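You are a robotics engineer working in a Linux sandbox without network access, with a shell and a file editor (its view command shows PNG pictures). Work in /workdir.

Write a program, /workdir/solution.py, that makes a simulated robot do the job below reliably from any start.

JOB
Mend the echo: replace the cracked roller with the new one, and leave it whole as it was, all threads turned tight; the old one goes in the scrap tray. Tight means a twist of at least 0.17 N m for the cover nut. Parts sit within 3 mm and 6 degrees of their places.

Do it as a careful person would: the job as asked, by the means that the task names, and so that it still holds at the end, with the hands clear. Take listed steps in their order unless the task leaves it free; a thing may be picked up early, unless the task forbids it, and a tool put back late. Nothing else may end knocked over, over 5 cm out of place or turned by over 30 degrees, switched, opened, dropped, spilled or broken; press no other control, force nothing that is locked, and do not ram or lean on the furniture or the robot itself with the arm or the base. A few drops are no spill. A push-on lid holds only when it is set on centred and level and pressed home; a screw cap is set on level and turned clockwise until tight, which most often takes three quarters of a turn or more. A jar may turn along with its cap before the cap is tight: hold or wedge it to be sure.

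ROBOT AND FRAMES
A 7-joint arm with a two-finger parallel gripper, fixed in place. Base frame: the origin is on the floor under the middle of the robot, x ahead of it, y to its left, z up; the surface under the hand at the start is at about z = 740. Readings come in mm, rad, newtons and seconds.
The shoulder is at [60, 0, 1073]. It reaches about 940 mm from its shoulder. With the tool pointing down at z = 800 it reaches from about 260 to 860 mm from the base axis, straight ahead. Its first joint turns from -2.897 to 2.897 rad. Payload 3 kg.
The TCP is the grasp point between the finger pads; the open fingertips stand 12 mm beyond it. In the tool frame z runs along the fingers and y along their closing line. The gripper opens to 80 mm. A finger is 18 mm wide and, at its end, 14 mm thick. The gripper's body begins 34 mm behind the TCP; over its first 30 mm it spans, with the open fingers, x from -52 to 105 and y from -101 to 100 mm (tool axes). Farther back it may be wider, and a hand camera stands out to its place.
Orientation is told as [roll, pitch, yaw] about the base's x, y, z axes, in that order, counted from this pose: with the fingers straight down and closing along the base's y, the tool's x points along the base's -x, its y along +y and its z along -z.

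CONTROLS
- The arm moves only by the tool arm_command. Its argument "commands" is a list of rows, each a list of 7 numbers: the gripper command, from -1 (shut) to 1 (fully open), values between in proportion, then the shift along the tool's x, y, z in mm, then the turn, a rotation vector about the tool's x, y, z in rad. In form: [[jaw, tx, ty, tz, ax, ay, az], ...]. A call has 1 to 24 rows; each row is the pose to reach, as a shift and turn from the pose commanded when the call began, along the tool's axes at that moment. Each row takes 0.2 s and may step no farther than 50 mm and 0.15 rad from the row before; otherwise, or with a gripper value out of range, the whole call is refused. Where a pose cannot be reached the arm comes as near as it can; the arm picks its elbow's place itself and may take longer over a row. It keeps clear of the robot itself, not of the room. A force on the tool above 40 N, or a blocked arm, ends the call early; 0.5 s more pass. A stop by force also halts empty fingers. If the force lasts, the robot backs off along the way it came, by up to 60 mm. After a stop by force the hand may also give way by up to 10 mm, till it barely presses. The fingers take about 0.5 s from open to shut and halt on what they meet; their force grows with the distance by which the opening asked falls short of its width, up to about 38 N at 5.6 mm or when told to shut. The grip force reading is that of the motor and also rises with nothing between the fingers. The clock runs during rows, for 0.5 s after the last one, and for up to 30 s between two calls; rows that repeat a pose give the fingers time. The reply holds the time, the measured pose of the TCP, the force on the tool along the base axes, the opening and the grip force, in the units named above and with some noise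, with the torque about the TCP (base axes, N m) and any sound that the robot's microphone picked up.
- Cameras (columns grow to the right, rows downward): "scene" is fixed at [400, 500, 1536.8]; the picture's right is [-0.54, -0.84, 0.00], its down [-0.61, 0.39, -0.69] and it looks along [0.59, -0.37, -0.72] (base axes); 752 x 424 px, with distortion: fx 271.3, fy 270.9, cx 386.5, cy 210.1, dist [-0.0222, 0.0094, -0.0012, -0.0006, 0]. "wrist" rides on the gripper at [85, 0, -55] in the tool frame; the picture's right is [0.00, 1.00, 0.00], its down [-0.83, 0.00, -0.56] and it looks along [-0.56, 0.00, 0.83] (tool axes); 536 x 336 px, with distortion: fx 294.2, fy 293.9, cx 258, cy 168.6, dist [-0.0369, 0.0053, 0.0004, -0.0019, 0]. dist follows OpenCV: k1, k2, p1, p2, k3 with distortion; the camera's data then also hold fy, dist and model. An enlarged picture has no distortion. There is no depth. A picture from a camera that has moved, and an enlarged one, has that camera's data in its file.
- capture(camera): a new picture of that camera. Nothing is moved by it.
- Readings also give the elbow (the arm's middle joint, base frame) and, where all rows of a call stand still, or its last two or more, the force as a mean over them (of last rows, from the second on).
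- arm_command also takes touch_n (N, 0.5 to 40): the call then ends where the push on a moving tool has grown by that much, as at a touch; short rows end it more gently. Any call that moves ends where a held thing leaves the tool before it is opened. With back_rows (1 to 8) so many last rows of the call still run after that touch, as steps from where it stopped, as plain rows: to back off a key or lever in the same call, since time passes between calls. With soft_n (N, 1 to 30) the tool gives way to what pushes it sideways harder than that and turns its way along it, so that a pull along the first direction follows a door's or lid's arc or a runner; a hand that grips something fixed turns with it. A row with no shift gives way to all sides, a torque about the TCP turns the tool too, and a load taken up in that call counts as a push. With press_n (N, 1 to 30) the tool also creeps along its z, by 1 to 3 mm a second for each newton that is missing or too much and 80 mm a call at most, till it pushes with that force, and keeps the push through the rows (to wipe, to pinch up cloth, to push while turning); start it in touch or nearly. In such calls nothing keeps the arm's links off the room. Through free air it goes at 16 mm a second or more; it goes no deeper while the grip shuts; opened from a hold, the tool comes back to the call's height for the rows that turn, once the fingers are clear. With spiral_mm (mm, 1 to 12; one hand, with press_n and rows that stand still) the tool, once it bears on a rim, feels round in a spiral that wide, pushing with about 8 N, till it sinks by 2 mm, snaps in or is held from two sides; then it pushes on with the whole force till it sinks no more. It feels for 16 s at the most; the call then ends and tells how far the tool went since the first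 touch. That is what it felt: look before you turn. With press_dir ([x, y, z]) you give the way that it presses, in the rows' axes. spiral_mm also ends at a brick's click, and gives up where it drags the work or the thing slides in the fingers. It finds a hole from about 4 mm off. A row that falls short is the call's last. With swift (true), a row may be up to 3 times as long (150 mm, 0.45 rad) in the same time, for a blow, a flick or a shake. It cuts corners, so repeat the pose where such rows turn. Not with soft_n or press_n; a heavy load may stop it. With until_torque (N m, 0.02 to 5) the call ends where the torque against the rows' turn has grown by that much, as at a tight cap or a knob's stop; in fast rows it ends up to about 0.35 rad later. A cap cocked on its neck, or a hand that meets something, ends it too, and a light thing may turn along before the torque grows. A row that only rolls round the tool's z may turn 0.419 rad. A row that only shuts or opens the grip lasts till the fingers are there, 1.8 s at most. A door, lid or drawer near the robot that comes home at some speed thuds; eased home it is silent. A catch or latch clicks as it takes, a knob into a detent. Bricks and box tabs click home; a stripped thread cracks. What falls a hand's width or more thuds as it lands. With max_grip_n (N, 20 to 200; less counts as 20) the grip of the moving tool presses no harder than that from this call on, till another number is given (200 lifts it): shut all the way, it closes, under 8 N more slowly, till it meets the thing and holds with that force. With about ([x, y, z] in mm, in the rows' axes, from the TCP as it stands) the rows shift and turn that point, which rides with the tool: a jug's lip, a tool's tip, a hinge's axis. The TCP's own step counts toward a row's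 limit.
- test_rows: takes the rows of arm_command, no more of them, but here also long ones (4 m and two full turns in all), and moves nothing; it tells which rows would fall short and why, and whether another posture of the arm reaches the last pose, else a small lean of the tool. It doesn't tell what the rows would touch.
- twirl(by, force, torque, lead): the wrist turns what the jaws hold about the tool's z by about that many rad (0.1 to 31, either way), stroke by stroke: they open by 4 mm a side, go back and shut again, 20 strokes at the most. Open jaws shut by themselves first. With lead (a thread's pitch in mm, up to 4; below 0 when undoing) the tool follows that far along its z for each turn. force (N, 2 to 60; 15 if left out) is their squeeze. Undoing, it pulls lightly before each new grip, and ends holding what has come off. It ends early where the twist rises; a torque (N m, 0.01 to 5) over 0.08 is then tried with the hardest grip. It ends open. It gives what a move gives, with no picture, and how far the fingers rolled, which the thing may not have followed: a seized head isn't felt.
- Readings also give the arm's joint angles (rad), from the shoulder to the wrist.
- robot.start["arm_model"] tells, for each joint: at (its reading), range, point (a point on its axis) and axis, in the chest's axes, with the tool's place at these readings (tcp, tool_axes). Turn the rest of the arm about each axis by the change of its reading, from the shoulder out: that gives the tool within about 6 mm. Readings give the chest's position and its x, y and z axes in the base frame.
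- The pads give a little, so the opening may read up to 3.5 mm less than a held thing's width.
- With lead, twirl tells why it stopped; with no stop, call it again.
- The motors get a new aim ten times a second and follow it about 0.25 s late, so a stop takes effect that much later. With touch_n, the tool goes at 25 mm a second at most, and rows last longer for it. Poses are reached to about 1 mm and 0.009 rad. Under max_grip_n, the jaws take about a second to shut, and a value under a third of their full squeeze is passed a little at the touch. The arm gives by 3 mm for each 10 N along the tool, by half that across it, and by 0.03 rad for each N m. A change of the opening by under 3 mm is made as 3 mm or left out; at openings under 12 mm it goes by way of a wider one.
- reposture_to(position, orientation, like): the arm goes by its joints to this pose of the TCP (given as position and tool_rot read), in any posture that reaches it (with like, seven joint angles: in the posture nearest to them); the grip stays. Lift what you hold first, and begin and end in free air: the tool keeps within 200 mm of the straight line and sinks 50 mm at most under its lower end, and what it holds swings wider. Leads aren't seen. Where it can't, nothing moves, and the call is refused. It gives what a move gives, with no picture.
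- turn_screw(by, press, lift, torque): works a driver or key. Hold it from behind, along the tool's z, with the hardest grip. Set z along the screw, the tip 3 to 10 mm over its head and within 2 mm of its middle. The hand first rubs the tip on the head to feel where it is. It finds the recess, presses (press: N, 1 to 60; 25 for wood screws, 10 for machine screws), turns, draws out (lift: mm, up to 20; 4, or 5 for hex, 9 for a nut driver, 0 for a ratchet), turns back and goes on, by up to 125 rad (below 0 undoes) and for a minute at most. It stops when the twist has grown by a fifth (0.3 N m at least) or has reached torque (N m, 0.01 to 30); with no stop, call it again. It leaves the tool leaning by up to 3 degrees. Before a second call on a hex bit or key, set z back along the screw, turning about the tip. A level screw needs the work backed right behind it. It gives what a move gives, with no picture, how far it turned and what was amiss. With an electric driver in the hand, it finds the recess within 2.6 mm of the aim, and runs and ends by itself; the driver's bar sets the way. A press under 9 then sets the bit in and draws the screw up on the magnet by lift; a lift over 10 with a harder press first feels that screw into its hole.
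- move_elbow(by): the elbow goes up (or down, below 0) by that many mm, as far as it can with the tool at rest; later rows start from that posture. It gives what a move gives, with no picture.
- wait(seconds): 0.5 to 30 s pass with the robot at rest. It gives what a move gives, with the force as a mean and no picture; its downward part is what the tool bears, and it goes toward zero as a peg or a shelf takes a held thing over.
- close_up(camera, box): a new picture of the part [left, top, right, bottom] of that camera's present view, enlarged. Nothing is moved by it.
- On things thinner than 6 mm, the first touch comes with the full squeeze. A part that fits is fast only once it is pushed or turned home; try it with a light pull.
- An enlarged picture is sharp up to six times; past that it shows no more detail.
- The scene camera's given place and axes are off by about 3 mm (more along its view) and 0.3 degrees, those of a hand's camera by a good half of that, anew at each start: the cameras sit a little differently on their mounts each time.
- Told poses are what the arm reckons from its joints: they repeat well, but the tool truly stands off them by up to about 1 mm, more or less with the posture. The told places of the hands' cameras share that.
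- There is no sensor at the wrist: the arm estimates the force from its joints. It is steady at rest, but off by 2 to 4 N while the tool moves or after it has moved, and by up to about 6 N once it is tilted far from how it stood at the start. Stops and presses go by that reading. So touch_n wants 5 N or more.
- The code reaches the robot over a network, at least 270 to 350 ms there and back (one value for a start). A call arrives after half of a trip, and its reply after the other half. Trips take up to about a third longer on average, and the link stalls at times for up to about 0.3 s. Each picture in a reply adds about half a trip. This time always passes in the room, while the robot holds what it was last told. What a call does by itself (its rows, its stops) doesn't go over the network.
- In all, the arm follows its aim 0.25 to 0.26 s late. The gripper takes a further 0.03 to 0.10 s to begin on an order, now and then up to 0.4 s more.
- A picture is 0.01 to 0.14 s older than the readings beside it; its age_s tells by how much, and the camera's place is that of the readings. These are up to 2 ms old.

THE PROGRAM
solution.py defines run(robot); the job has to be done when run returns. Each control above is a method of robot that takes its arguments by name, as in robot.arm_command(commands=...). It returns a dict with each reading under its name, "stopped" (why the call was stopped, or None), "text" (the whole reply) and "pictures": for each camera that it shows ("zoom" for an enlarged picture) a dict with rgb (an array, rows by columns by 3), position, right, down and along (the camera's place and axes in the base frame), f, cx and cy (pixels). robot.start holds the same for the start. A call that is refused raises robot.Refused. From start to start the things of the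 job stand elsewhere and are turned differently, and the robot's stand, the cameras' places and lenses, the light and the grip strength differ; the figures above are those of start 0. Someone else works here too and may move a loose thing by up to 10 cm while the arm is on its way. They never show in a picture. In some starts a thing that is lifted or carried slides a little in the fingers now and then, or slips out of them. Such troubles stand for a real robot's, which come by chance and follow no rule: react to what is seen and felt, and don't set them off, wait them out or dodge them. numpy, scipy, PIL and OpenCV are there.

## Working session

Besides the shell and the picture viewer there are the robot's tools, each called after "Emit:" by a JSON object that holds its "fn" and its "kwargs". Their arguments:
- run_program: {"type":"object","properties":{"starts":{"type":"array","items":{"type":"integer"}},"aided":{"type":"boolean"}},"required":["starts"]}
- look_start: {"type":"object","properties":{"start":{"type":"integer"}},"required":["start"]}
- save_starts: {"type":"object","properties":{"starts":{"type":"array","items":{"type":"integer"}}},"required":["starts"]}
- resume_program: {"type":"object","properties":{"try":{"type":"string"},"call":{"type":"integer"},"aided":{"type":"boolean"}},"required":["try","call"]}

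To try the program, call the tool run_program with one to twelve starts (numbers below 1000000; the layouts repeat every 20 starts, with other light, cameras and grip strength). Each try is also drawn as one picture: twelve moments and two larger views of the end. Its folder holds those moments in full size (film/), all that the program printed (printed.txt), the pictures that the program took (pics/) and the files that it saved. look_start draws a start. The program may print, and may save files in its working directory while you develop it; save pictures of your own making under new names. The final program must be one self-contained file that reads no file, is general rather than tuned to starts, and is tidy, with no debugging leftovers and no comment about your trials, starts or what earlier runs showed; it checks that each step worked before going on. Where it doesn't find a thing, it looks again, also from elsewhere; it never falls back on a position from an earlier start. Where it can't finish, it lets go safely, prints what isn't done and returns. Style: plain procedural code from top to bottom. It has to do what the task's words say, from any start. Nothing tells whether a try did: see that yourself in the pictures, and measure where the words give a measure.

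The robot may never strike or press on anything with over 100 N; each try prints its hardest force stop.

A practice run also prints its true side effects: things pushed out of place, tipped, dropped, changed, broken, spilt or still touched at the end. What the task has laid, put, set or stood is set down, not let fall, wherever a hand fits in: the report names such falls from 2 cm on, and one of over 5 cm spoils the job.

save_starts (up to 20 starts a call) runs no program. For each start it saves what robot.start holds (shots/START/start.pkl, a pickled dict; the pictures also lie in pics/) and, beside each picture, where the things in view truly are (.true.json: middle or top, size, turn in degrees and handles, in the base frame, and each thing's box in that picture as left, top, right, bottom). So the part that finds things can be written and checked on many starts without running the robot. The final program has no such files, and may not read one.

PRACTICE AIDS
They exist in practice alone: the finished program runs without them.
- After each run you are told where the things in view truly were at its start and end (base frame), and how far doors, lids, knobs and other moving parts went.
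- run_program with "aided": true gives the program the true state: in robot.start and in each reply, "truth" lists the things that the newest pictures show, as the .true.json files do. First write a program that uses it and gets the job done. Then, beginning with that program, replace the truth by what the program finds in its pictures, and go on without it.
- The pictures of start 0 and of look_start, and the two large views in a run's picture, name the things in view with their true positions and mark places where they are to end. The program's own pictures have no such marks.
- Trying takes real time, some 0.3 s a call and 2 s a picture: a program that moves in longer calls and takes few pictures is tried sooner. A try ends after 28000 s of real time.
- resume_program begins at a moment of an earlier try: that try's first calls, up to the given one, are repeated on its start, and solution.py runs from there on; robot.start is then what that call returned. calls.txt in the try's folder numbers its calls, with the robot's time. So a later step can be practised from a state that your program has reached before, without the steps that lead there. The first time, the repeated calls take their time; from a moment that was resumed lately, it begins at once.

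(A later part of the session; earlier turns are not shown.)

Emit:
{"fn": "run_program", "kwargs": {"starts": [20,21,22,23,24,25,26,27,28,29,30,33]}}

```text
start 20: the program ran to its end; ended at 1417 s after 498 calls; force stops 0; side effects: none; picture: runs/045_start20/film.png
truly, at the start (base frame, mm): tape echo middle [600.0, 324.0, 794.0], turned -20.0 degrees; new roller middle [575.0, 16.0, 747.0], turned 74.0 degrees; head cover middle [593.0, 305.0, 826.0], turned -20.0 degrees; cover nut middle [501.0, 338.0, 844.0], turned -20.0 degrees; cover nut middle [685.0, 272.0, 844.0], turned -20.0 degrees; cracked roller middle [627.0, 293.0, 811.0], turned -20.0 degrees; scrap tray top [728.0, 113.0, 744.0], turned -87.0 degrees
truly, at the end (base frame, mm): tape echo middle [593.0, 319.0, 794.0], turned -20.0 degrees; new roller middle [575.0, 16.0, 747.0], turned 74.0 degrees; head cover middle [587.0, 301.0, 826.0], turned -20.0 degrees; cover nut middle [495.0, 335.0, 844.0], turned 62.0 degrees; cover nut middle [679.0, 267.0, 844.0], turned -66.0 degrees; scrap tray top [728.0, 113.0, 744.0], turned -87.0 degrees; caddy middle [293.0, 434.0, 766.0], turned -45.0 degrees; scrap tray middle [728.0, 113.0, 753.0], turned -87.0 degrees; echo leaflet middle [855.0, 437.0, 873.0], turned -43.0 degrees
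[495 t=1404.2] The new roller is in, the echo is closed and the cracked roller is in the scrap tray.

start 21: the program ran to its end; ended at 1449 s after 479 calls; force stops 0; side effects: none; picture: runs/045_start21/film.png
truly, at the start (base frame, mm): tape echo middle [631.0, 260.0, 794.0], turned -34.0 degrees; new roller middle [574.0, 113.0, 747.0], turned -79.0 degrees; head cover middle [620.0, 244.0, 826.0], turned -34.0 degrees; cover nut middle [539.0, 299.0, 844.0], turned -34.0 degrees; cover nut middle [701.0, 189.0, 844.0], turned -34.0 degrees; scrap tray top [799.0, 99.0, 744.0], turned -45.0 degrees; caddy middle [293.0, 434.0, 766.0], turned -45.0 degrees; head cleaner bottle middle [269.0, 643.0, 780.0], turned -45.0 degrees
truly, at the end (base frame, mm): tape echo middle [630.0, 260.0, 794.0], turned -34.0 degrees; new roller middle [574.0, 113.0, 747.0], turned -79.0 degrees; head cover middle [619.0, 243.0, 826.0], turned -34.0 degrees; cover nut middle [610.0, 294.0, 812.0], turned -4.0 degrees; cover nut middle [497.0, 528.0, 752.0], turned -105.0 degrees; scrap tray top [799.0, 99.0, 744.0], turned -45.0 degrees; caddy leaflet middle [526.0, 766.0, 873.0], turned -45.0 degrees; caddy middle [292.0, 434.0, 766.0], turned -45.0 degrees; head cleaner bottle middle [269.0, 643.0, 780.0], turned -45.0 degrees; echo leaflet middle [874.0, 389.0, 873.0], turned -41.0 degrees; swab tube middle [187.0, 732.0, 780.0], turned -45.0 degrees
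[476 t=1445.1] Not done: the cover nut could not be put in its place. Not in place: cover nut, cover nut, cracked roller, new roller

start 22: the program ran to its end; ended at 3457 s after 922 calls; force stops 0; side effects: none; picture: runs/045_start22/film.png
truly, at the start (base frame, mm): tape echo middle [621.0, 154.0, 794.0], turned -44.0 degrees; new roller middle [504.0, 99.0, 747.0], turned -32.0 degrees; head cover middle [607.0, 140.0, 826.0], turned -44.0 degrees; cover nut middle [537.0, 209.0, 844.0], turned -44.0 degrees; cover nut middle [677.0, 72.0, 844.0], turned -44.0 degrees; scrap tray top [799.0, 28.0, 744.0], turned -45.0 degrees
truly, at the end (base frame, mm): tape echo middle [619.0, 153.0, 794.0], turned -45.0 degrees; new roller middle [504.0, 99.0, 747.0], turned -32.0 degrees; head cover middle [605.0, 139.0, 826.0], turned -44.0 degrees; cover nut middle [675.0, 70.0, 844.0], turned -38.0 degrees; cover nut middle [535.0, 208.0, 844.0], turned 29.0 degrees; scrap tray top [799.0, 28.0, 744.0], turned -45.0 degrees; scrap tray middle [799.0, 28.0, 753.0], turned -45.0 degrees; echo leaflet middle [891.0, 320.0, 873.0], turned -43.0 degrees; caddy middle [294.0, 370.0, 766.0], turned -44.0 degrees
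[919 t=3444.8] The new roller is in, the echo is closed and the cracked roller is in the scrap tray.

start 23: the program ran to its end; ended at 1548 s after 570 calls; force stops 1, the hardest at 40 N; side effects: none; picture: runs/045_start23/film.png
truly, at the start (base frame, mm): tape echo middle [528.0, 130.0, 794.0], turned -52.0 degrees; new roller middle [676.0, 237.0, 747.0], turned 88.0 degrees; head cover middle [512.0, 118.0, 826.0], turned -52.0 degrees; cover nut middle [452.0, 195.0, 844.0], turned -52.0 degrees; cover nut middle [573.0, 41.0, 844.0], turned -52.0 degrees; scrap tray top [799.0, 99.0, 744.0], turned -45.0 degrees
truly, at the end (base frame, mm): tape echo middle [527.0, 126.0, 794.0], turned -52.0 degrees; new roller middle [676.0, 237.0, 747.0], turned 88.0 degrees; head cover middle [512.0, 114.0, 826.0], turned -52.0 degrees; cover nut middle [451.0, 190.0, 844.0], turned -159.0 degrees; cover nut middle [573.0, 36.0, 844.0], turned 86.0 degrees; scrap tray top [799.0, 99.0, 744.0], turned -45.0 degrees; scrap tray middle [799.0, 99.0, 753.0], turned -45.0 degrees; caddy middle [293.0, 434.0, 766.0], turned -45.0 degrees
[567 t=1535.0] The new roller is in, the echo is closed and the cracked roller is in the scrap tray.

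start 24: the program ran to its end; ended at 2034 s after 766 calls; force stops 0; side effects: none; picture: runs/045_start24/film.png
truly, at the start (base frame, mm): tape echo middle [585.0, 65.0, 794.0], turned -52.0 degrees; new roller middle [657.0, 274.0, 747.0], turned -77.0 degrees; head cover middle [570.0, 53.0, 826.0], turned -52.0 degrees; cover nut middle [509.0, 130.0, 844.0], turned -52.0 degrees; cover nut middle [630.0, -24.0, 844.0], turned -52.0 degrees; scrap tray top [749.0, 196.0, 744.0], turned 141.0 degrees; caddy middle [328.0, 399.0, 766.0], turned -45.0 degrees; head cleaner bottle middle [304.0, 608.0, 780.0], turned -45.0 degrees; duster middle [163.0, 595.0, 756.0], its own corners [[71.0, 667.0, 742.0], [91.0, 563.0, 741.0], [169.0, 470.0, 741.0], [215.0, 638.0, 741.0]], 29% lying open
truly, at the end (base frame, mm): tape echo middle [583.0, 64.0, 794.0], turned -52.0 degrees; new roller middle [657.0, 274.0, 747.0], turned -77.0 degrees; head cover middle [568.0, 53.0, 826.0], turned -52.0 degrees; cover nut middle [507.0, 129.0, 844.0], turned 67.0 degrees; cover nut middle [628.0, -25.0, 844.0], turned -127.0 degrees; scrap tray top [749.0, 196.0, 744.0], turned 141.0 degrees; scrap tray middle [749.0, 196.0, 753.0], turned 141.0 degrees
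[763 t=2019.1] The new roller is in, the echo is closed and the cracked roller is in the scrap tray.

start 25: the program ran to its end; ended at 4161 s after 1029 calls; force stops 0; side effects: tc caddy was pushed out of place; picture: runs/045_start25/film.png
truly, at the start (base frame, mm): tape echo middle [616.0, 295.0, 794.0], turned -45.0 degrees; new roller middle [509.0, 153.0, 747.0], turned 70.0 degrees; head cover middle [602.0, 282.0, 826.0], turned -45.0 degrees; cover nut middle [533.0, 351.0, 844.0], turned -45.0 degrees; cover nut middle [671.0, 212.0, 844.0], turned -45.0 degrees; scrap tray top [834.0, 134.0, 744.0], turned -45.0 degrees
truly, at the end (base frame, mm): tape echo middle [615.0, 295.0, 794.0], turned -45.0 degrees; new roller middle [509.0, 153.0, 747.0], turned 70.0 degrees; head cover middle [601.0, 281.0, 826.0], turned -45.0 degrees; cover nut middle [532.0, 351.0, 844.0], turned 150.0 degrees; cover nut middle [555.0, 425.0, 752.0], turned 130.0 degrees; scrap tray top [834.0, 134.0, 744.0], turned -45.0 degrees; caddy middle [346.0, 549.0, 766.0], turned -24.0 degrees; caddy leaflet middle [561.0, 802.0, 873.0], turned -45.0 degrees; echo leaflet middle [870.0, 391.0, 873.0], turned -48.0 degrees
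[1026 t=4157.0] Not done: the cover nut could not be put in its place. Not in place: cover nut, cracked roller, new roller

start 26: the program ran to its end; ended at 6993 s after 1574 calls; force stops 0; side effects: te nut0 on the floor; picture: runs/045_start26/film.png
truly, at the start (base frame, mm): tape echo middle [536.0, 388.0, 794.0], turned -1.0 degrees; new roller middle [564.0, 141.0, 747.0], turned -152.0 degrees; head cover middle [535.0, 369.0, 826.0], turned -1.0 degrees; cover nut middle [437.0, 371.0, 844.0], turned -1.0 degrees; cover nut middle [633.0, 367.0, 844.0], turned -1.0 degrees; scrap tray top [693.0, 205.0, 744.0], turned -45.0 degrees
truly, at the end (base frame, mm): tape echo middle [532.0, 377.0, 794.0], turned 4.0 degrees; new roller middle [564.0, 141.0, 747.0], turned -152.0 degrees; head cover middle [438.0, 158.0, 750.0], turned -60.0 degrees; roller cap middle [570.0, 360.0, 825.0], turned 4.0 degrees; cover nut middle [485.0, 408.0, 809.0], turned 169.0 degrees; cracked roller middle [569.0, 360.0, 811.0], turned 4.0 degrees; scrap tray top [693.0, 205.0, 744.0], turned -45.0 degrees; echo leaflet middle [745.0, 547.0, 873.0], turned -45.0 degrees; scrap tray middle [693.0, 205.0, 753.0], turned -45.0 degrees
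[1571 t=6967.4] Not done: the cover nut was not found. Not in place: cover nut, cover nut, head cover, roller cap, cracked roller, new roller

start 27: the program ran to its end; ended at 837 s after 351 calls; force stops 0; side effects: none; picture: runs/045_start27/film.png
truly, at the start (base frame, mm): tape echo middle [461.0, 182.0, 794.0], turned -42.0 degrees; new roller middle [331.0, 336.0, 747.0], turned -138.0 degrees; head cover middle [448.0, 168.0, 826.0], turned -42.0 degrees; cover nut middle [375.0, 233.0, 844.0], turned -42.0 degrees; cover nut middle [521.0, 102.0, 844.0], turned -42.0 degrees; scrap tray top [533.0, 371.0, 744.0], turned 173.0 degrees; caddy middle [222.0, 505.0, 766.0], turned -45.0 degrees
truly, at the end (base frame, mm): tape echo middle [459.0, 181.0, 794.0], turned -42.0 degrees; new roller middle [331.0, 336.0, 747.0], turned -138.0 degrees; head cover middle [446.0, 166.0, 826.0], turned -42.0 degrees; cover nut middle [373.0, 231.0, 844.0], turned 14.0 degrees; cover nut middle [520.0, 101.0, 844.0], turned 77.0 degrees; scrap tray top [533.0, 371.0, 744.0], turned 173.0 degrees; scrap tray middle [533.0, 371.0, 753.0], turned 173.0 degrees
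[348 t=822.5] The new roller is in, the echo is closed and the cracked roller is in the scrap tray.

start 28: the program ran to its end; ended at 846 s after 329 calls; force stops 0; side effects: none; picture: runs/045_start28/film.png
truly, at the start (base frame, mm): tape echo middle [661.0, 388.0, 794.0], turned -67.0 degrees; new roller middle [471.0, 246.0, 747.0], turned 109.0 degrees; head cover middle [643.0, 380.0, 826.0], turned -67.0 degrees; cover nut middle [604.0, 470.0, 844.0], turned -67.0 degrees; cover nut middle [682.0, 290.0, 844.0], turned -67.0 degrees; scrap tray top [785.0, 184.0, 744.0], turned 16.0 degrees; caddy middle [328.0, 540.0, 766.0], turned -45.0 degrees
truly, at the end (base frame, mm): tape echo middle [659.0, 387.0, 794.0], turned -66.0 degrees; new roller middle [471.0, 246.0, 747.0], turned 109.0 degrees; head cover middle [641.0, 379.0, 826.0], turned -66.0 degrees; cover nut middle [602.0, 468.0, 844.0], turned -50.0 degrees; cover nut middle [681.0, 289.0, 844.0], turned -88.0 degrees; scrap tray top [785.0, 184.0, 744.0], turned 16.0 degrees; echo leaflet middle [876.0, 533.0, 873.0], turned -44.0 degrees; scrap tray middle [785.0, 184.0, 753.0], turned 16.0 degrees; caddy middle [328.0, 540.0, 766.0], turned -45.0 degrees
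[326 t=831.6] The new roller is in, the echo is closed and the cracked roller is in the scrap tray.

start 29: the program ran to its end; ended at 6964 s after 1770 calls; force stops 0; side effects: none; picture: runs/045_start29/film.png
truly, at the start (base frame, mm): tape echo middle [525.0, 142.0, 794.0], turned -42.0 degrees; new roller middle [617.0, 290.0, 747.0], turned 86.0 degrees; head cover middle [512.0, 128.0, 826.0], turned -42.0 degrees; cover nut middle [439.0, 193.0, 844.0], turned -42.0 degrees; cover nut middle [585.0, 63.0, 844.0], turned -42.0 degrees; scrap tray top [522.0, 387.0, 744.0], turned 138.0 degrees
truly, at the end (base frame, mm): tape echo middle [519.0, 141.0, 794.0], turned -41.0 degrees; new roller middle [617.0, 290.0, 747.0], turned 86.0 degrees; head cover middle [507.0, 126.0, 826.0], turned -41.0 degrees; cover nut middle [432.0, 190.0, 844.0], turned -101.0 degrees; cover nut middle [580.0, 62.0, 844.0], turned 113.0 degrees; scrap tray top [522.0, 387.0, 744.0], turned 138.0 degrees; scrap tray middle [522.0, 387.0, 753.0], turned 138.0 degrees
[1767 t=6951.6] The new roller is in, the echo is closed and the cracked roller is in the scrap tray.

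start 30: the program ran to its end; ended at 1603 s after 567 calls; force stops 0; side effects: none; picture: runs/045_start30/film.png
truly, at the start (base frame, mm): tape echo middle [545.0, 135.0, 794.0], turned -24.0 degrees; new roller middle [442.0, 293.0, 747.0], turned -52.0 degrees; head cover middle [537.0, 117.0, 826.0], turned -24.0 degrees; cover nut middle [447.0, 157.0, 844.0], turned -24.0 degrees; cover nut middle [626.0, 78.0, 844.0], turned -24.0 degrees; scrap tray top [799.0, 28.0, 744.0], turned -45.0 degrees; caddy middle [293.0, 363.0, 766.0], turned -45.0 degrees
truly, at the end (base frame, mm): tape echo middle [544.0, 135.0, 794.0], turned -24.0 degrees; new roller middle [442.0, 293.0, 747.0], turned -52.0 degrees; head cover middle [649.0, -91.0, 750.0], turned 0.0 degrees; roller cap middle [569.0, 102.0, 825.0], turned -24.0 degrees; cover nut middle [630.0, 128.0, 812.0], turned 104.0 degrees; cover nut middle [605.0, 145.0, 809.0], turned -68.0 degrees; cracked roller middle [569.0, 102.0, 811.0], turned -24.0 degrees; scrap tray top [799.0, 28.0, 744.0], turned -45.0 degrees; echo leaflet middle [817.0, 288.0, 873.0], turned -41.0 degrees; scrap tray middle [799.0, 28.0, 753.0], turned -45.0 degrees; caddy middle [293.0, 363.0, 766.0], turned -45.0 degrees
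[564 t=1599.5] Not done: the cover nut could not be put in its place. Not in place: cover nut, cover nut, head cover, cracked roller, new roller

start 33: the program ran to its end; ended at 3395 s after 844 calls; force stops 0; side effects: none; picture: runs/045_start33/film.png
truly, at the start (base frame, mm): tape echo middle [586.0, 143.0, 794.0], turned -37.0 degrees; new roller middle [434.0, 279.0, 747.0], turned 34.0 degrees; head cover middle [574.0, 127.0, 826.0], turned -37.0 degrees; cover nut middle [496.0, 187.0, 844.0], turned -37.0 degrees; cover nut middle [652.0, 68.0, 844.0], turned -37.0 degrees; scrap tray top [765.0, 20.0, 744.0], turned 148.0 degrees; scrap tray middle [765.0, 20.0, 753.0], turned 148.0 degrees; echo leaflet middle [824.0, 280.0, 873.0], turned -52.0 degrees
truly, at the end (base frame, mm): tape echo middle [580.0, 142.0, 794.0], turned -38.0 degrees; new roller middle [434.0, 279.0, 747.0], turned 34.0 degrees; head cover middle [568.0, 126.0, 826.0], turned -38.0 degrees; cover nut middle [491.0, 188.0, 844.0], turned 91.0 degrees; cover nut middle [645.0, 66.0, 844.0], turned -4.0 degrees; scrap tray top [765.0, 20.0, 744.0], turned 148.0 degrees; scrap tray middle [765.0, 20.0, 753.0], turned 148.0 degrees; echo leaflet middle [836.0, 302.0, 873.0], turned -58.0 degrees; caddy middle [293.0, 363.0, 766.0], turned -45.0 degrees
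[841 t=3382.9] The new roller is in, the echo is closed and the cracked roller is in the scrap tray.
```

```bash
cd /workdir && for r in 21 30; do echo == $r; grep -v "check_echo\|likeliest head\|best_pose head\|likeliest cover nut 16" runs/045_start$r/log.txt | cut -c1-170 | head -90; done
```

```text
== 21
[14 t=30.6]   calibrate [633.44 265.03  -0.6 ] [ 0.6  -0.45 -0.13  0.   -0.    0.  ] 0.8942398489140698
[15 t=30.6]    !! _mend>bring>find>locate>look_at>travel>mind_elbow None None [585.7, 284.8, 909.9] REACH
[19 t=44.8]   best_pose cover nut 0.79 [538.48 299.52 843.5 ] [ 0.1  -0.04  0.  ] tilt 0
[68 t=158.7]   best_pose cover nut 0.67 [609.74 313.82 809.51] [-0.42  0.13  0.  ] tilt 0
[72 t=179.3]   best_pose cover nut 0.79 [700.58 189.33 843.5 ] [0.23 0.14 0.  ] tilt 0
[125 t=299.0]   best_pose cover nut 0.7 [692.29 259.4  809.5 ] [-0.39  0.24  0.  ] tilt 0
[125 t=299.0] === throw 0
[129 t=320.4]   best_pose cover nut 0.64 [609.85 313.6  809.51] [ 0.11 -0.22  0.  ] tilt 0
[129 t=320.4]   choose_grasp cover nut 9.4 [0.  0.  8.5] 0.46 0.0 23 23.0
[139 t=356.1]    INJECT deck [-79.  24.] 855.0
[141 t=358.9] === throw 1
[147 t=369.3]   best_pose cover nut 0.69 [692.38 259.5  809.5 ] [0.09 0.1  0.  ] tilt 0
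[147 t=369.3]   choose_grasp cover nut 9.4 [0.  0.  8.5] 0.45 0.0 23 23.0
[157 t=406.5]    INJECT deck [-78.  26.] 855.0
[174 t=455.1]   likeliest cover nut 120 | 0.53 [592. 334. 812.] 0.7 | 0.47 [604. 313. 810.] 1.0 | 0.33 [580. 307. 846.] -0.7 | 0.32 [532. 298. 848.] 0.0 | 0.31 [562. 319.
[178 t=494.5]   best_pose cover nut 0.61 [594.09 333.38 812.47] [ 2.01 -0.8   0.22] tilt 45
[178 t=494.5]   choose_grasp cover nut 193.2 [0.  0.  4.5] -0.21 0.2 27 15.0
[178 t=494.5]   is_hemmed_in False [-70.67  35.08 812.47]
[178 t=494.5]   choose_grasp cover nut 193.2 [0.  0.  4.5] -0.21 0.2 27 15.0
[184 t=524.9] Trying again: the fingers met something on their way down
[197 t=555.9]   best_pose cover nut 0.69 [594.62 332.75 812.47] [ 0.8  -0.64  0.  ] tilt 45
[197 t=555.9]   choose_grasp cover nut 201.6 [0. 0. 3.] -0.23 0.0 27 15.0
[197 t=555.9]   is_hemmed_in False [-69.63  34.65 812.47]
[197 t=555.9]   choose_grasp cover nut 201.6 [0. 0. 3.] -0.23 0.0 27 15.0
[203 t=582.5] Trying again: the fingers met something on their way down
[216 t=613.0]   best_pose cover nut 0.67 [594.53 332.82 812.47] [0.28 0.19 0.  ] tilt 45
[216 t=613.0]   choose_grasp cover nut 219.3 [0.  0.  7.5] -0.1 0.6 27 15.0
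[216 t=613.0]   is_hemmed_in False [-70.09  34.51 812.47]
[216 t=613.0]   choose_grasp cover nut 219.3 [0.  0.  7.5] -0.1 0.6 27 15.0
[223 t=645.3] Trying again: the fingers met something on their way down
[236 t=676.5]   best_pose cover nut 0.66 [594.43 332.74 812.47] [ 0.19 -0.01  0.  ] tilt 45
[236 t=676.5]   choose_grasp cover nut 222.8 [4.06 1.93 4.5 ] 3.03 -0.2 27 15.0
[236 t=676.5]   is_hemmed_in False [-70.12  34.51 812.47]
[236 t=676.5]   choose_grasp cover nut 222.8 [4.06 1.93 4.5 ] 3.03 -0.2 27 15.0
[243 t=712.8] Trying again: the fingers met something on their way down
[256 t=745.2]   best_pose cover nut 0.69 [594.54 332.74 812.47] [ 0.73 -0.24  0.  ] tilt 45
[256 t=745.2]   choose_grasp cover nut 230.7 [4.29 1.37 3.  ] 2.89 0.0 27 15.0
[256 t=745.2]   is_hemmed_in False [-70.07  34.71 812.47]
[256 t=745.2]   choose_grasp cover nut 230.7 [4.29 1.37 3.  ] 2.89 0.0 27 15.0
[263 t=777.9] Trying again: the fingers met something on their way down
[276 t=811.3]   best_pose cover nut 0.67 [594.7  332.84 812.47] [ 0.24 -0.17  0.  ] tilt 45
[276 t=811.3]   choose_grasp cover nut 235.2 [0.  0.  4.5] -0.24 0.2 27 15.0
[276 t=811.3]   is_hemmed_in False [-69.85  34.71 812.47]
[276 t=811.3]   choose_grasp cover nut 235.2 [0.  0.  4.5] -0.24 0.2 27 15.0
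[282 t=843.7] Trying again: the fingers met something on their way down
[295 t=875.9]   best_pose cover nut 0.67 [594.55 332.68 812.47] [0.1  0.11 0.  ] tilt 45
[295 t=875.9]   choose_grasp cover nut 236.3 [3.77 2.45 9.  ] 3.16 -0.42 27 15.0
[295 t=875.9]   is_hemmed_in False [-69.92  34.5  812.47]
[295 t=875.9]   choose_grasp cover nut 236.3 [3.77 2.45 9.  ] 3.16 -0.42 27 15.0
[303 t=916.6] Trying again: the fingers missed the cover nut
[316 t=953.1]   best_pose cover nut 0.67 [588.65 326.73 813.65] [-5.52 -6.11  1.18] tilt 90
[316 t=953.1]   choose_grasp cover nut 178.6 [3.82 2.38 3.  ] 0.0 0.2 15 15.0
[316 t=953.1]   is_hemmed_in False [-71.32  26.31 813.65]
[316 t=953.1]   choose_grasp cover nut 178.6 [3.82 2.38 3.  ] 0.0 0.2 15 15.0
[322 t=985.6] Trying again: the fingers met something on their way down
[335 t=1017.5]   best_pose cover nut 0.73 [588.75 326.79 813.65] [0.39 0.33 0.  ] tilt 90
[335 t=1017.5]   choose_grasp cover nut 172.4 [0. 0. 3.] -0.14 0.0 18 15.0
[335 t=1017.5]   is_hemmed_in False [-71.41  26.36 813.65]
[335 t=1017.5]   choose_grasp cover nut 172.4 [0. 0. 3.] -0.14 0.0 18 15.0
[341 t=1033.8] Trying again: the fingers met something on their way down
[354 t=1066.2]   best_pose cover nut 0.68 [588.51 326.59 813.65] [-0.25 -0.18  0.  ] tilt 90
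[354 t=1066.2]   choose_grasp cover nut 181.8 [3.82 2.37 3.  ] 3.14 -0.2 15 15.0
[354 t=1066.2]   is_hemmed_in False [-71.66  25.97 813.65]
[354 t=1066.2]   choose_grasp cover nut 181.8 [3.82 2.37 3.  ] 3.14 -0.2 15 15.0
[359 t=1095.3]    !! _mend>put_cover_on>bring>grasp>travel>mind_elbow None None [639.9, 358.5, 973.9] REACH
[364 t=1110.2]   choose_place cover nut 25.4 [513.12 538.12 762.37] 3.06 -0.0
[373 t=1135.3]   best_pose cover nut 0.7 [511.88 538.19 751.65] [0.05 1.25 0.  ] tilt 90
[373 t=1135.3]   is_hemmed_in False [-253.79  158.16  751.65]
[373 t=1135.3]   choose_grasp cover nut 64.0 [0. 0. 3.] -1.66 0.0 23 23.0
[381 t=1167.4]   choose_place cover nut 80.3 [481.53 537.5  755.55] -1.43 0.28
[391 t=1192.3]   best_pose cover nut 0.63 [476.78 539.53 751.65] [-3.89  2.15 -1.48] tilt 90
[391 t=1192.3]   is_hemmed_in False [-283.6   139.58  751.65]
[391 t=1192.3]   choose_grasp cover nut 61.9 [0. 0. 3.] -1.42 0.0 23 23.0
[399 t=1223.6]   choose_place cover nut 75.7 [493.97 521.13 755.98] -1.66 0.28
[409 t=1247.1]   best_pose cover nut 0.59 [479.16 513.51 751.65] [-13.74  -8.45   0.13] tilt 90
[409 t=1247.1]   is_hemmed_in False [-267.04  119.37  751.65]
[409 t=1247.1]   choose_grasp cover nut 59.2 [0. 0. 3.] -1.66 0.0 23 23.0
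[417 t=1278.6]   choose_place cover nut 76.5 [497.58 528.33 757.56] -1.4 0.28
[427 t=1301.8]   best_pose cover nut 0.63 [494.53 534.03 751.65] [-2.2   5.17  0.14] tilt 90
[427 t=1301.8]   is_hemmed_in False [-265.83  144.98  751.65]
[427 t=1301.8]   choose_grasp cover nut 61.1 [0. 0. 3.] -1.44 0.0 23 23.0
[435 t=1330.3]   choose_place cover nut 77.1 [494.78 533.36 755.55] -1.15 0.28
[445 t=1353.3]   best_pose cover nut 0.52 [489.33 530.16 751.65] [-4.48 -3.48 -0.67] tilt 90
[445 t=1353.3]   is_hemmed_in False [-267.95  138.87  751.65]
[445 t=1353.3]   choose_grasp cover nut 59.3 [0. 0. 3.] -1.15 0.0 23 23.0
[453 t=1381.5]   choose_place cover nut 77.7 [489.41 530.16 755.55] -1.15 0.28
[463 t=1403.7]   best_pose cover nut 0.52 [485.5  531.63 751.65] [-3.5   1.19 -1.29] tilt 90
[463 t=1403.7]   is_hemmed_in False [-271.95  137.93  751.65]
[463 t=1403.7]   choose_grasp cover nut 61.6 [0. 0. 3.] -1.14 0.0 23 23.0
[471 t=1431.2]   choose_place cover nut 74.2 [502.28 531.19 755.55] -1.14 0.28
== 30
[14 t=26.7]   calibrate [546.69 140.26  -0.42] [ 3.15 -0.5  -2.79 -0.    0.   -0.  ] 0.9021909233176839
[18 t=40.3]   best_pose cover nut 0.76 [447.37 157.34 843.5 ] [0.38 0.07 0.  ] tilt 0
[71 t=153.8]   best_pose cover nut 0.68 [516.   183.3  809.53] [ 0.24 -0.36  0.  ] tilt 1
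[75 t=173.7]   best_pose cover nut 0.82 [626.16  77.42 843.5 ] [ 0.1  -0.16  0.  ] tilt 0
[124 t=280.0]   best_pose cover nut 0.75 [604.76 145.   809.52] [0.14 0.04 0.  ] tilt 0
[124 t=280.0] === throw 0
[128 t=288.0]   best_pose cover nut 0.69 [516.01 183.28 809.53] [ 0.01 -0.02  0.  ] tilt 1
[128 t=288.0]   choose_grasp cover nut 9.8 [0.  0.  8.5] 0.64 0.0 23 23.0
[138 t=322.1]    INJECT deck [83. 28.] 835.0
[140 t=324.8] === throw 1
[146 t=333.3]   best_pose cover nut 0.72 [604.67 145.33 809.52] [-0.09  0.33  0.  ] tilt 0
[146 t=333.3]   choose_grasp cover nut 9.5 [0.  0.  8.5] 0.5 0.0 23 23.0
[152 t=346.1] === setback the fingers met something on their way down
[169 t=390.2]   likeliest cover nut 120 | 0.52 [631. 128. 812.] 0.7 | 0.36 [628.  92. 843.] 0.0 | 0.33 [619. 110. 846.] -0.7 | 0.31 [616. 134. 827.] 0.0 | 0.29 [634. 107.
[173 t=429.0]   best_pose cover nut 0.71 [629.94 127.83 812.38] [-1.32 -0.17  0.13] tilt 33
[173 t=429.0]   choose_grasp cover nut 1094.8 [0. 0. 3.] -0.72 0.0 23 23.0
[173 t=429.0]   is_hemmed_in True [ 81.47  22.9  812.38]
[182 t=471.0]   best_pose cover nut 0.72 [630.21 127.76 812.38] [ 0.26 -0.08  0.  ] tilt 33
[186 t=479.1]   best_pose cover nut 0.75 [604.6  145.1  809.52] [-0.33 -0.15  0.  ] tilt 0
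[191 t=488.2]   choose_grasp head cover 1.6 [0.  0.  5.5] -0.66 0.0 50 49.5
[198 t=510.7]   choose_place head cover 29.9 [648.39 -91.1  755.8 ] 0.15 0.0
[211 t=546.1]   best_pose cover nut 0.78 [630.05 127.87 812.38] [-0.15  0.12  0.  ] tilt 33
[211 t=546.1]   choose_grasp cover nut 99.9 [0.  0.  4.5] 2.3 0.2 24 23.0
[218 t=565.9] Trying again: the fingers met something on their way down
[231 t=598.9]   best_pose cover nut 0.77 [630.07 127.81 812.38] [0.15 0.15 0.  ] tilt 33
[231 t=598.9]   choose_grasp cover nut 96.5 [0. 0. 3.] -0.84 0.0 24 23.0
[237 t=611.1] Trying again: the fingers met something on their way down
[250 t=643.3]   best_pose cover nut 0.75 [630.21 127.74 812.38] [0.23 0.17 0.  ] tilt 33
[250 t=643.3]   choose_grasp cover nut 100.2 [0.  0.  4.5] -0.85 -0.2 24 23.0
[256 t=658.5] Trying again: the fingers met something on their way down
[269 t=691.1]   best_pose cover nut 0.78 [630.14 127.7  812.38] [ 0.11 -0.19  0.  ] tilt 33
[269 t=691.1]   choose_grasp cover nut 111.2 [0. 0. 6.] 2.26 0.45 24 23.0
[276 t=711.9] Trying again: the fingers met something on their way down
[286 t=726.1]    !! _mend>put_cover_on>take_cover_off>bring>find>locate>look_at>travel>mind_elbow None None [613.1, -51.9, 900.8] REACH
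[290 t=746.8]   best_pose cover nut 0.77 [630.12 127.81 812.38] [0.33 0.04 0.  ] tilt 33
[290 t=746.8]   choose_grasp cover nut 126.5 [0. 0. 3.] -0.85 0.0 24 23.0
[296 t=758.4] Trying again: the fingers met something on their way down
[311 t=791.9]   best_pose cover nut 0.78 [630.1  127.82 812.38] [0.18 0.15 0.  ] tilt 33
[311 t=791.9]   choose_grasp cover nut 129.2 [0.  0.  4.5] -0.88 -0.2 24 23.0
[317 t=806.8] Trying again: the fingers met something on their way down
[325 t=817.0]    !! _mend>put_cover_on>take_cover_off>bring>take_stock>find>locate>look_at>travel>mind_elbow None None [606.3, -123.0, 900.0] REACH
[328 t=822.1]    !! _mend>put_cover_on>take_cover_off>bring>find>locate>look_at>travel>mind_elbow None None [613.5, -51.5, 900.8] REACH
[332 t=842.6]   best_pose cover nut 0.78 [630.01 127.67 812.38] [0.23 0.36 0.  ] tilt 33
[332 t=842.6]   choose_grasp cover nut 129.8 [0.  0.  4.5] 2.26 0.2 24 23.0
[339 t=863.0] Trying again: the fingers met something on their way down
[352 t=896.3]   best_pose cover nut 0.78 [630.12 127.52 812.38] [0.27 0.03 0.  ] tilt 33
[352 t=896.3]   choose_grasp cover nut 141.2 [0. 0. 6.] 2.26 0.45 24 23.0
[359 t=917.4] Trying again: the fingers met something on their way down
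[372 t=950.0]   best_pose cover nut 0.77 [630.26 127.87 812.38] [0.37 0.26 0.  ] tilt 33
[372 t=950.0]   choose_grasp cover nut 156.5 [0. 0. 3.] -0.86 0.0 24 23.0
[378 t=962.7] Trying again: the fingers met something on their way down
[389 t=977.4]    !! _mend>put_cover_on>take_cover_off>bring>find>locate>look_at>travel>mind_elbow None None [613.5, -50.9, 900.0] REACH
[393 t=998.9]   best_pose cover nut 0.76 [630.14 127.56 812.38] [ 0.13 -0.18  0.  ] tilt 33
[393 t=998.9]   choose_grasp cover nut 159.8 [0.  0.  4.5] 2.27 0.2 24 23.0
[400 t=1019.3] Trying again: the fingers met something on their way down
[414 t=1053.2]   best_pose cover nut 0.77 [629.97 127.76 812.38] [ 0.22 -0.14  0.  ] tilt 33
[414 t=1053.2]   choose_grasp cover nut 160.3 [0.  0.  4.5] -0.87 -0.2 24 23.0
[420 t=1068.4] Trying again: the fingers met something on their way down
[428 t=1078.8]    !! _mend>put_cover_on>take_cover_off>bring>take_stock>find>locate>look_at>travel>mind_elbow None None [605.7, -123.4, 900.0] REACH
[434 t=1103.8]   best_pose cover nut 0.77 [630.12 127.66 812.38] [0.22 0.28 0.  ] tilt 33
[434 t=1103.8]   choose_grasp cover nut 171.3 [0. 0. 6.] 2.28 0.45 24 23.0
[441 t=1124.8] Trying again: the fingers met something on their way down
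[454 t=1157.6]   best_pose cover nut 0.77 [629.99 127.7  812.38] [0.12 0.25 0.  ] tilt 33
[454 t=1157.6]   choose_grasp cover nut 186.5 [0. 0. 3.] -0.86 0.0 24 23.0
[460 t=1169.9] Trying again: the fingers met something on their way down
[470 t=1185.3]    !! _mend>put_cover_on>take_cover_off>bring>find>locate>look_at>travel>mind_elbow None None [613.9, -51.7, 899.6] REACH
[474 t=1206.2]   best_pose cover nut 0.76 [629.88 127.74 812.38] [-0.2  -0.02  0.  ] tilt 33
[480 t=1222.2]   best_pose cover nut 0.76 [629.89 127.77 812.38] [-0.19  0.01  0.  ] tilt 33
[482 t=1225.3]    !! _mend>put_cover_on>take_cover_off>bring>find>search>look_at>travel>mind_elbow None None [627.9, 138.7, 972.5] REACH
[492 t=1250.7]   likeliest cover nut 120 | 0.53 [630. 125. 812.] 0.7 | 0.36 [525. 134. 814.] 0.0 | 0.35 [627.  80. 814.] 0.0 | 0.33 [606. 143. 829.] 0.0 | 0.31 [546. 125.
[496 t=1289.5]   best_pose cover nut 0.73 [630.31 127.97 812.06] [ 0.23  3.21 -0.19] tilt 32
[502 t=1317.8]   best_pose cover nut 0.72 [630.11 127.78 812.28] [0.03 3.02 0.03] tilt 33
[506 t=1352.6]   best_pose cover nut 0.35 [511.31 134.55 813.65] [-13.77   0.79   0.  ] tilt 90
[512 t=1380.0]   best_pose cover nut 0.66 [524.6  129.02 824.32] [-0.48 -4.74 10.67] tilt 90
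[512 t=1380.0]   choose_grasp cover nut 62.6 [0. 0. 9.] 0.85 0.6 23 23.0
[515 t=1411.7] Trying again: the cover nut is not where it was
[522 t=1419.8]    !! _mend>put_cover_on>take_cover_off>bring>take_stock>find>locate>look_at>travel>mind_elbow None None [605.6, -122.2, 899.9] REACH
[525 t=1424.9]    !! _mend>put_cover_on>take_cover_off>bring>find>locate>look_at>travel>mind_elbow None None [613.3, -51.0, 900.1] REACH
[529 t=1443.5]   best_pose cover nut 0.38 [517.   139.06 824.32] [-7.6  10.04  0.  ] tilt 90
[535 t=1469.6]   best_pose cover nut 0.63 [519.47 131.29 818.47] [-5.13  2.27 -5.85] tilt 88
[535 t=1469.6]   choose_grasp cover nut 97.4 [0. 0. 9.] 0.87 0.0 23 23.0
[538 t=1501.8] Trying again: the cover nut is not where it was
[551 t=1531.9]   best_pose cover nut 0.38 [518.37 131.39 818.47] [-1.1  0.1  0. ] tilt 88
[557 t=1557.8]   best_pose cover nut 0.62 [518.97 130.33 818.47] [-0.5  -0.96  0.  ] tilt 88
[557 t=1557.8]   choose_grasp cover nut 117.8 [-1.79 -4.13  9.  ] 0.89 -0.2 23 23.0
[564 t=1599.5] Trying again: the fingers missed the cover nut
Traceback (most recent call last):
  File "solution.py", line 1615, in mend
    try: _mend()
         ~~~~~^^
```

```bash
cd /workdir && for r in 25; do echo == $r; grep -v "check_echo\|likeliest head\|best_pose head\|likeliest cover nut 16\|mind_elbow\|is_hemmed_in False" runs/045_start$r/log.txt | uniq -f2 | cut -c1-150 | tail -n +5 | head -120; done
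```

```text
== 25
[124 t=292.5]   best_pose cover nut 0.75 [676.52 281.72 809.51] [-0.24 -0.17  0.  ] tilt 0
[124 t=292.5] === throw 0
[128 t=300.6]   best_pose cover nut 0.69 [607.54 350.81 809.51] [ 0.22 -0.43  0.  ] tilt 0
[128 t=300.6]   choose_grasp cover nut 9.4 [0.  0.  8.5] 0.34 0.0 23 23.0
[138 t=334.9]    INJECT deck [-78.  32.] 855.0
[140 t=337.4] === throw 1
[146 t=347.2]   best_pose cover nut 0.75 [676.6  281.82 809.51] [0.08 0.09 0.  ] tilt 0
[146 t=347.2]   choose_grasp cover nut 9.6 [0.  0.  8.5] 0.22 0.0 23 23.0
[156 t=369.7]    INJECT deck [-75.  21.] 855.0
[173 t=416.7]   likeliest cover nut 120 | 0.39 [601. 361. 810.] -1.0 | 0.32 [610. 388. 822.] 0.0 | 0.31 [697. 298. 812.] 0.7 | 0.31 [520. 391. 754.] -
[177 t=455.7]   best_pose cover nut 0.62 [602.55 362.56 809.5 ] [1.49 1.55 0.  ] tilt 0
[177 t=455.7]   choose_grasp cover nut 23.1 [0.  0.  8.5] 0.58 0.0 23 23.0
[188 t=490.9]   inspect_held cover nut [ 0.11 -0.01  0.16]
[192 t=497.4]   slide_on cover nut True [-0.23 -0.17 -0.16] 0.0
[229 t=587.4]    !! _mend>put_cover_on>bring>fit>tighten>stroke>send stopped in row 5: the torque grew by the amount asked; the commanded pose is now 
[232 t=592.1]    !! _mend>put_cover_on>bring>fit>tighten>stroke>send stopped in row 4: the torque grew by the amount asked; the commanded pose is now 
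[235 t=596.2]    !! _mend>put_cover_on>bring>fit>tighten>stroke>send stopped in row 4: the torque grew by the amount asked; the commanded pose is now 
[245 t=615.4]   best_pose cover nut 0.73 [532.22 350.9  843.5 ] [-0.28  0.02  0.  ] tilt 0
[256 t=640.5]   likeliest cover nut 120 | 0.32 [500. 333. 816.] -0.7 | 0.32 [557. 363. 835.] -0.7 | 0.32 [554. 369. 816.] -0.7 | 0.32 [530. 402. 748.]
[260 t=679.4]   best_pose cover nut 0.31 [494.48 324.45 809.82] [-5.71 -8.07 -5.72] tilt 108
[266 t=707.7]   best_pose cover nut 0.37 [490.85 334.84 808.92] [-9.33  2.32 -6.62] tilt 67
[270 t=742.0]   best_pose cover nut 0.33 [552.66 371.11 814.84] [ -4.52   8.59 -20.3 ] tilt 119
[276 t=770.4]   best_pose cover nut 0.4 [549.52 360.11 834.51] [-7.66 -2.41 -0.63] tilt 73
[280 t=803.9]   best_pose cover nut 0.29 [554.1  369.69 815.81] [-0.08  1.17  0.27] tilt 120
[286 t=832.4]   best_pose cover nut 0.3 [561.66 365.54 811.12] [ 7.48 -2.97 -4.42] tilt 88
[290 t=867.0]   best_pose cover nut 0.62 [519.99 387.78 751.65] [-10.19 -13.74   4.15] tilt 90
[290 t=867.0]   choose_grasp cover nut 1167.0 [-3.02  3.33  3.  ] 1.61 0.0 15 15.0
[290 t=867.0]   choose_drag [-132.66   -7.56  751.65] 79 [ 40. 110.   0.] 1.6 0.95
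[298 t=906.6] Trying again: there was no room to take the cover nut
[311 t=939.5]   best_pose cover nut 0.06 [559.99 497.78 751.65] [0. 0. 0.] tilt 90
[322 t=978.4]   likeliest cover nut 120 | 0.35 [476. 543. 752.] 0.0 | 0.34 [512. 594. 752.] 0.0 | 0.34 [632. 591. 750.] 0.7 | 0.30 [521. 384. 754.] -0
[327 t=1018.7]   best_pose cover nut 0.28 [474.49 542.06 755.87] [-1.51 -0.71  4.22] tilt 116
[333 t=1047.7]   best_pose cover nut 0.46 [478.52 543.87 752.64] [2.53 1.09 0.99] tilt 124
[337 t=1085.3]   best_pose cover nut 0.21 [491.63 589.57 750.53] [-20.37  -4.2   -1.12] tilt 83
[341 t=1107.0]   best_pose cover nut 0.39 [633.87 594.03 749.99] [ 1.88  3.25 -0.25] tilt 61
[342 t=1107.0]    !! _mend>put_cover_on>bring>find>search>locate>look_at>travel>move>follow>send None None [587.2, 609.6, 899.4] REACH
[343 t=1123.6]   best_pose cover nut 0.39 [634.14 593.95 749.73] [ 2.15  3.17 -0.51] tilt 61
[347 t=1150.7]   best_pose cover nut 0.69 [520.03 387.91 751.65] [-0.96  4.13 -1.89] tilt 90
[347 t=1150.7]   choose_grasp cover nut 1165.3 [0. 0. 3.] 1.61 0.0 15 15.0
[347 t=1150.7]   choose_drag [-132.93   -7.7   751.65] 109 [ 40. 110.   0.] 1.6 0.95
[355 t=1191.8] Trying again: there was no room to take the cover nut
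[368 t=1222.8]   best_pose cover nut 0.05 [560.03 497.91 751.65] [0. 0. 0.] tilt 90
[378 t=1257.6]   likeliest cover nut 120 | 0.33 [635. 594. 750.] 0.7 | 0.33 [503. 615. 752.] 0.0 | 0.31 [470. 561. 752.] 0.0 | 0.30 [524. 393. 748.] -
[382 t=1296.6]   best_pose cover nut 0.38 [633.78 594.31 749.46] [-1.25  0.4  -0.79] tilt 62
[383 t=1296.6]    !! _mend>put_cover_on>bring>find>search>locate>look_at>travel>move>follow>send None None [589.5, 609.0, 900.1] REACH
[384 t=1310.3]   best_pose cover nut 0.39 [640.07 597.24 747.79] [ 5.04  3.34 -2.45] tilt 118
[388 t=1337.4]   best_pose cover nut 0.21 [486.17 607.61 751.65] [-16.87  -7.3    0.  ] tilt 90
[392 t=1356.9]   best_pose cover nut 0.29 [470.34 560.67 756.07] [ 0.31 -0.24  4.42] tilt 117
[398 t=1383.6]   best_pose cover nut 0.43 [471.86 562.53 753.73] [1.83 1.62 2.08] tilt 120
[402 t=1410.3]   best_pose cover nut 0.73 [526.29 392.19 751.65] [ 2.26 -0.72  4.15] tilt 90
[402 t=1410.3]   choose_grasp cover nut 1167.0 [-3.02  3.34  3.  ] 1.61 0.0 15 15.0
[402 t=1410.3]   choose_drag [-131.53   -0.12  751.65] 139 [ 30. 110.   0.] 1.6 0.95
[410 t=1447.6] Trying again: there was no room to take the cover nut
[423 t=1479.8]   best_pose cover nut 0.06 [556.29 502.19 751.65] [0. 0. 0.] tilt 90
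[433 t=1516.0]   likeliest cover nut 120 | 0.32 [469. 574. 752.] 0.0 | 0.32 [634. 592. 750.] 0.7 | 0.31 [529. 388. 754.] -0.7 | 0.27 [667. 487. 752.] 
[437 t=1555.4]   best_pose cover nut 0.28 [466.43 571.58 750.46] [-2.86 -2.61 -1.19] tilt 109
[443 t=1583.6]   best_pose cover nut 0.46 [467.91 573.56 755.49] [-1.39 -0.62  3.84] tilt 122
[447 t=1617.0]   best_pose cover nut 0.39 [633.26 594.08 749.36] [-1.03  1.89 -0.88] tilt 62
[448 t=1617.0]    !! _mend>put_cover_on>bring>find>search>locate>look_at>travel>move>follow>send None None [589.1, 608.5, 901.3] REACH
[449 t=1632.9]   best_pose cover nut 0.4 [639.72 597.12 747.92] [ 5.43  4.93 -2.32] tilt 117
[453 t=1659.1]   best_pose cover nut 0.72 [526.46 392.82 751.65] [-2.83  4.64 -1.89] tilt 90
[453 t=1659.1]   choose_grasp cover nut 1167.0 [-2.97  3.38  3.  ] 1.59 0.0 15 15.0
[453 t=1659.1]   choose_drag [-132.03    0.43  751.65] 82 [ 30. 100.   0.] 1.71 0.95
[461 t=1696.9] Trying again: there was no room to take the cover nut
[474 t=1728.7]   best_pose cover nut 0.06 [556.46 492.82 751.65] [0. 0. 0.] tilt 90
[484 t=1764.6]   likeliest cover nut 120 | 0.33 [472. 574. 752.] 0.0 | 0.32 [634. 595. 750.] 0.7 | 0.32 [529. 400. 754.] -0.7 | 0.28 [667. 475. 750.] 
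[488 t=1803.7]   best_pose cover nut 0.28 [467.5  571.94 750.18] [-4.96 -1.88 -1.47] tilt 109
[494 t=1831.8]   best_pose cover nut 0.47 [468.14 573.75 755.25] [-4.32 -0.08  3.6 ] tilt 122
[498 t=1863.9]   best_pose cover nut 0.39 [635.88 596.25 749.59] [ 1.42  1.43 -0.66] tilt 118
[499 t=1863.9]    !! _mend>put_cover_on>bring>find>search>locate>look_at>travel>move>follow>send None None [588.1, 610.2, 899.9] REACH
[500 t=1878.4]   best_pose cover nut 0.38 [640.21 597.4  747.19] [ 5.75  2.58 -3.06] tilt 116
[505 t=1903.9]   best_pose cover nut 0.71 [531.7  399.12 751.65] [ 2.24 -0.71 -1.89] tilt 90
[505 t=1903.9]   choose_grasp cover nut 1164.8 [-3.01  3.34  3.  ] 1.6 0.2 15 15.0
[505 t=1903.9]   choose_drag [-132.68    8.57  751.65] 52 [ 30. 100.   0.] 1.59 0.95
[513 t=1941.8] Trying again: there was no room to take the cover nut
[526 t=1972.0]   best_pose cover nut 0.05 [561.7  499.12 751.65] [0. 0. 0.] tilt 90
[536 t=2006.1]   likeliest cover nut 120 | 0.34 [634. 592. 750.] 0.7 | 0.31 [532. 397. 752.] 0.0 | 0.31 [469. 574. 752.] 0.0 | 0.28 [667. 475. 754.] -
[540 t=2045.0]   best_pose cover nut 0.39 [639.61 597.02 747.07] [ 5.92  4.9  -3.17] tilt 117
[541 t=2045.0]    !! _mend>put_cover_on>bring>find>search>locate>look_at>travel>move>follow>send None None [587.9, 610.3, 899.9] REACH
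[542 t=2060.8]   best_pose cover nut 0.39 [639.35 597.2  747.22] [ 5.65  5.08 -3.03] tilt 117
[546 t=2085.3]   best_pose cover nut 0.66 [531.99 399.83 751.65] [0.29 2.71 0.  ] tilt 90
[546 t=2085.3]   choose_grasp cover nut 1167.0 [-3.01  3.34  3.  ] 1.6 0.0 15 15.0
[546 t=2085.3]   choose_drag [-132.77    9.12  751.65] 107 [ 30. 100.   0.] 1.59 0.95
[554 t=2123.8] Trying again: there was no room to take the cover nut
[567 t=2154.7]   best_pose cover nut 0.05 [561.99 499.83 751.65] [0. 0. 0.] tilt 90
[577 t=2189.9]   likeliest cover nut 120 | 0.33 [469. 575. 752.] 0.0 | 0.33 [634. 593. 750.] 0.7 | 0.32 [535. 404. 754.] -0.7 | 0.29 [670. 476. 754.] 
[581 t=2229.1]   best_pose cover nut 0.31 [466.92 570.1  753.52] [-2.07 -4.73  1.87] tilt 108
[588 t=2258.2]   best_pose cover nut 0.45 [469.61 574.06 758.6 ] [ 0.62 -0.77  6.95] tilt 59
[592 t=2290.4]   best_pose cover nut 0.4 [639.97 597.45 747.5 ] [ 5.98  4.62 -2.75] tilt 117
[593 t=2290.4]    !! _mend>put_cover_on>bring>find>search>locate>look_at>travel>move>follow>send None None [588.7, 609.5, 900.5] REACH
[594 t=2305.8]   best_pose cover nut 0.4 [639.92 597.4  747.6 ] [ 5.94  4.57 -2.64] tilt 117
[598 t=2329.7]   best_pose cover nut 0.72 [536.63 404.47 751.65] [ 1.65  0.65 -1.89] tilt 90
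[598 t=2329.7]   choose_grasp cover nut 1168.4 [-2.98  3.37  3.  ] -1.55 0.0 15 15.0
[598 t=2329.7]   choose_drag [-132.74   15.95  751.65] 112 [20. 90.  0.] 1.58 0.95
[606 t=2367.4] Trying again: there was no room to take the cover nut
[619 t=2398.0]   best_pose cover nut 0.06 [556.63 494.47 751.65] [0. 0. 0.] tilt 90
[629 t=2433.4]   likeliest cover nut 120 | 0.33 [635. 593. 750.] 0.7 | 0.32 [473. 572. 752.] 0.0 | 0.31 [536. 404. 754.] -0.7 | 0.30 [671. 476. 754.] 
[633 t=2472.5]   best_pose cover nut 0.38 [634.   594.66 749.06] [-0.64  1.19 -1.18] tilt 62
[634 t=2472.5]    !! _mend>put_cover_on>bring>find>search>locate>look_at>travel>move>follow>send None None [588.9, 609.2, 899.8] REACH
[635 t=2487.6]   best_pose cover nut 0.39 [640.01 597.59 747.16] [ 5.38  4.12 -3.08] tilt 117
[639 t=2514.1]   best_pose cover nut 0.29 [466.6  569.74 753.55] [-6.04 -2.73  1.9 ] tilt 111
[646 t=2543.0]   best_pose cover nut 0.49 [467.52 574.37 755.24] [-5.12  1.9   3.59] tilt 122
[650 t=2570.9]   best_pose cover nut 0.72 [536.93 405.35 751.65] [ 1.29  0.88 -1.89] tilt 90
[650 t=2570.9]   choose_grasp cover nut 1166.3 [-2.97  3.38  3.  ] 1.59 0.2 15 15.0
[650 t=2570.9]   choose_drag [-133.37   16.73  751.65] 127 [20. 90.  0.] 1.58 0.95
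[659 t=2609.8] Trying again: there was no room to take the cover nut
[672 t=2641.9]   best_pose cover nut 0.05 [556.93 495.35 751.65] [0. 0. 0.] tilt 90
[682 t=2677.0]   likeliest cover nut 120 | 0.32 [635. 594. 750.] 0.7 | 0.32 [473. 573. 752.] 0.0 | 0.31 [542. 405. 752.] 0.0 | 0.28 [668. 474. 750.] 0
[686 t=2716.1]   best_pose cover nut 0.4 [639.89 596.91 747.51] [ 4.97  2.56 -2.74] tilt 117
[687 t=2716.1]    !! _mend>put_cover_on>bring>find>search>locate>look_at>travel>move>follow>send None None [589.3, 608.6, 900.6] REACH
[688 t=2730.2]   best_pose cover nut 0.4 [640.01 596.81 747.43] [ 5.08  2.46 -2.82] tilt 117
[692 t=2756.7]   best_pose cover nut 0.29 [466.65 570.   753.01] [-6.28 -3.35  1.36] tilt 106
[698 t=2784.4]   best_pose cover nut 0.46 [467.98 573.49 755.87] [-4.94  0.14  4.22] tilt 121
[702 t=2812.4]   best_pose cover nut 0.7 [537.77 405.89 751.65] [-4.15  0.54  0.  ] tilt 90
[702 t=2812.4]   choose_grasp cover nut 1166.3 [-2.89  3.45  3.  ] 1.56 0.2 15 15.0
[702 t=2812.4]   choose_drag [-133.08   17.9   751.65] 127 [20. 90.  0.] 1.42 0.95
[710 t=2844.2] Trying again: there was no room to take the cover nut
[723 t=2871.2]   best_pose cover nut 0.06 [557.77 495.89 751.65] [0. 0. 0.] tilt 90
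[733 t=2902.7]   likeliest cover nut 120 | 0.32 [633. 592. 750.] 0.7 | 0.32 [537. 406. 754.] -0.7 | 0.32 [468. 571. 752.] 0.0 | 0.28 [549. 424. 754.] 
[737 t=2936.8]   best_pose cover nut 0.4 [640.01 597.32 747.28] [ 7.23  5.42 -2.96] tilt 117
```

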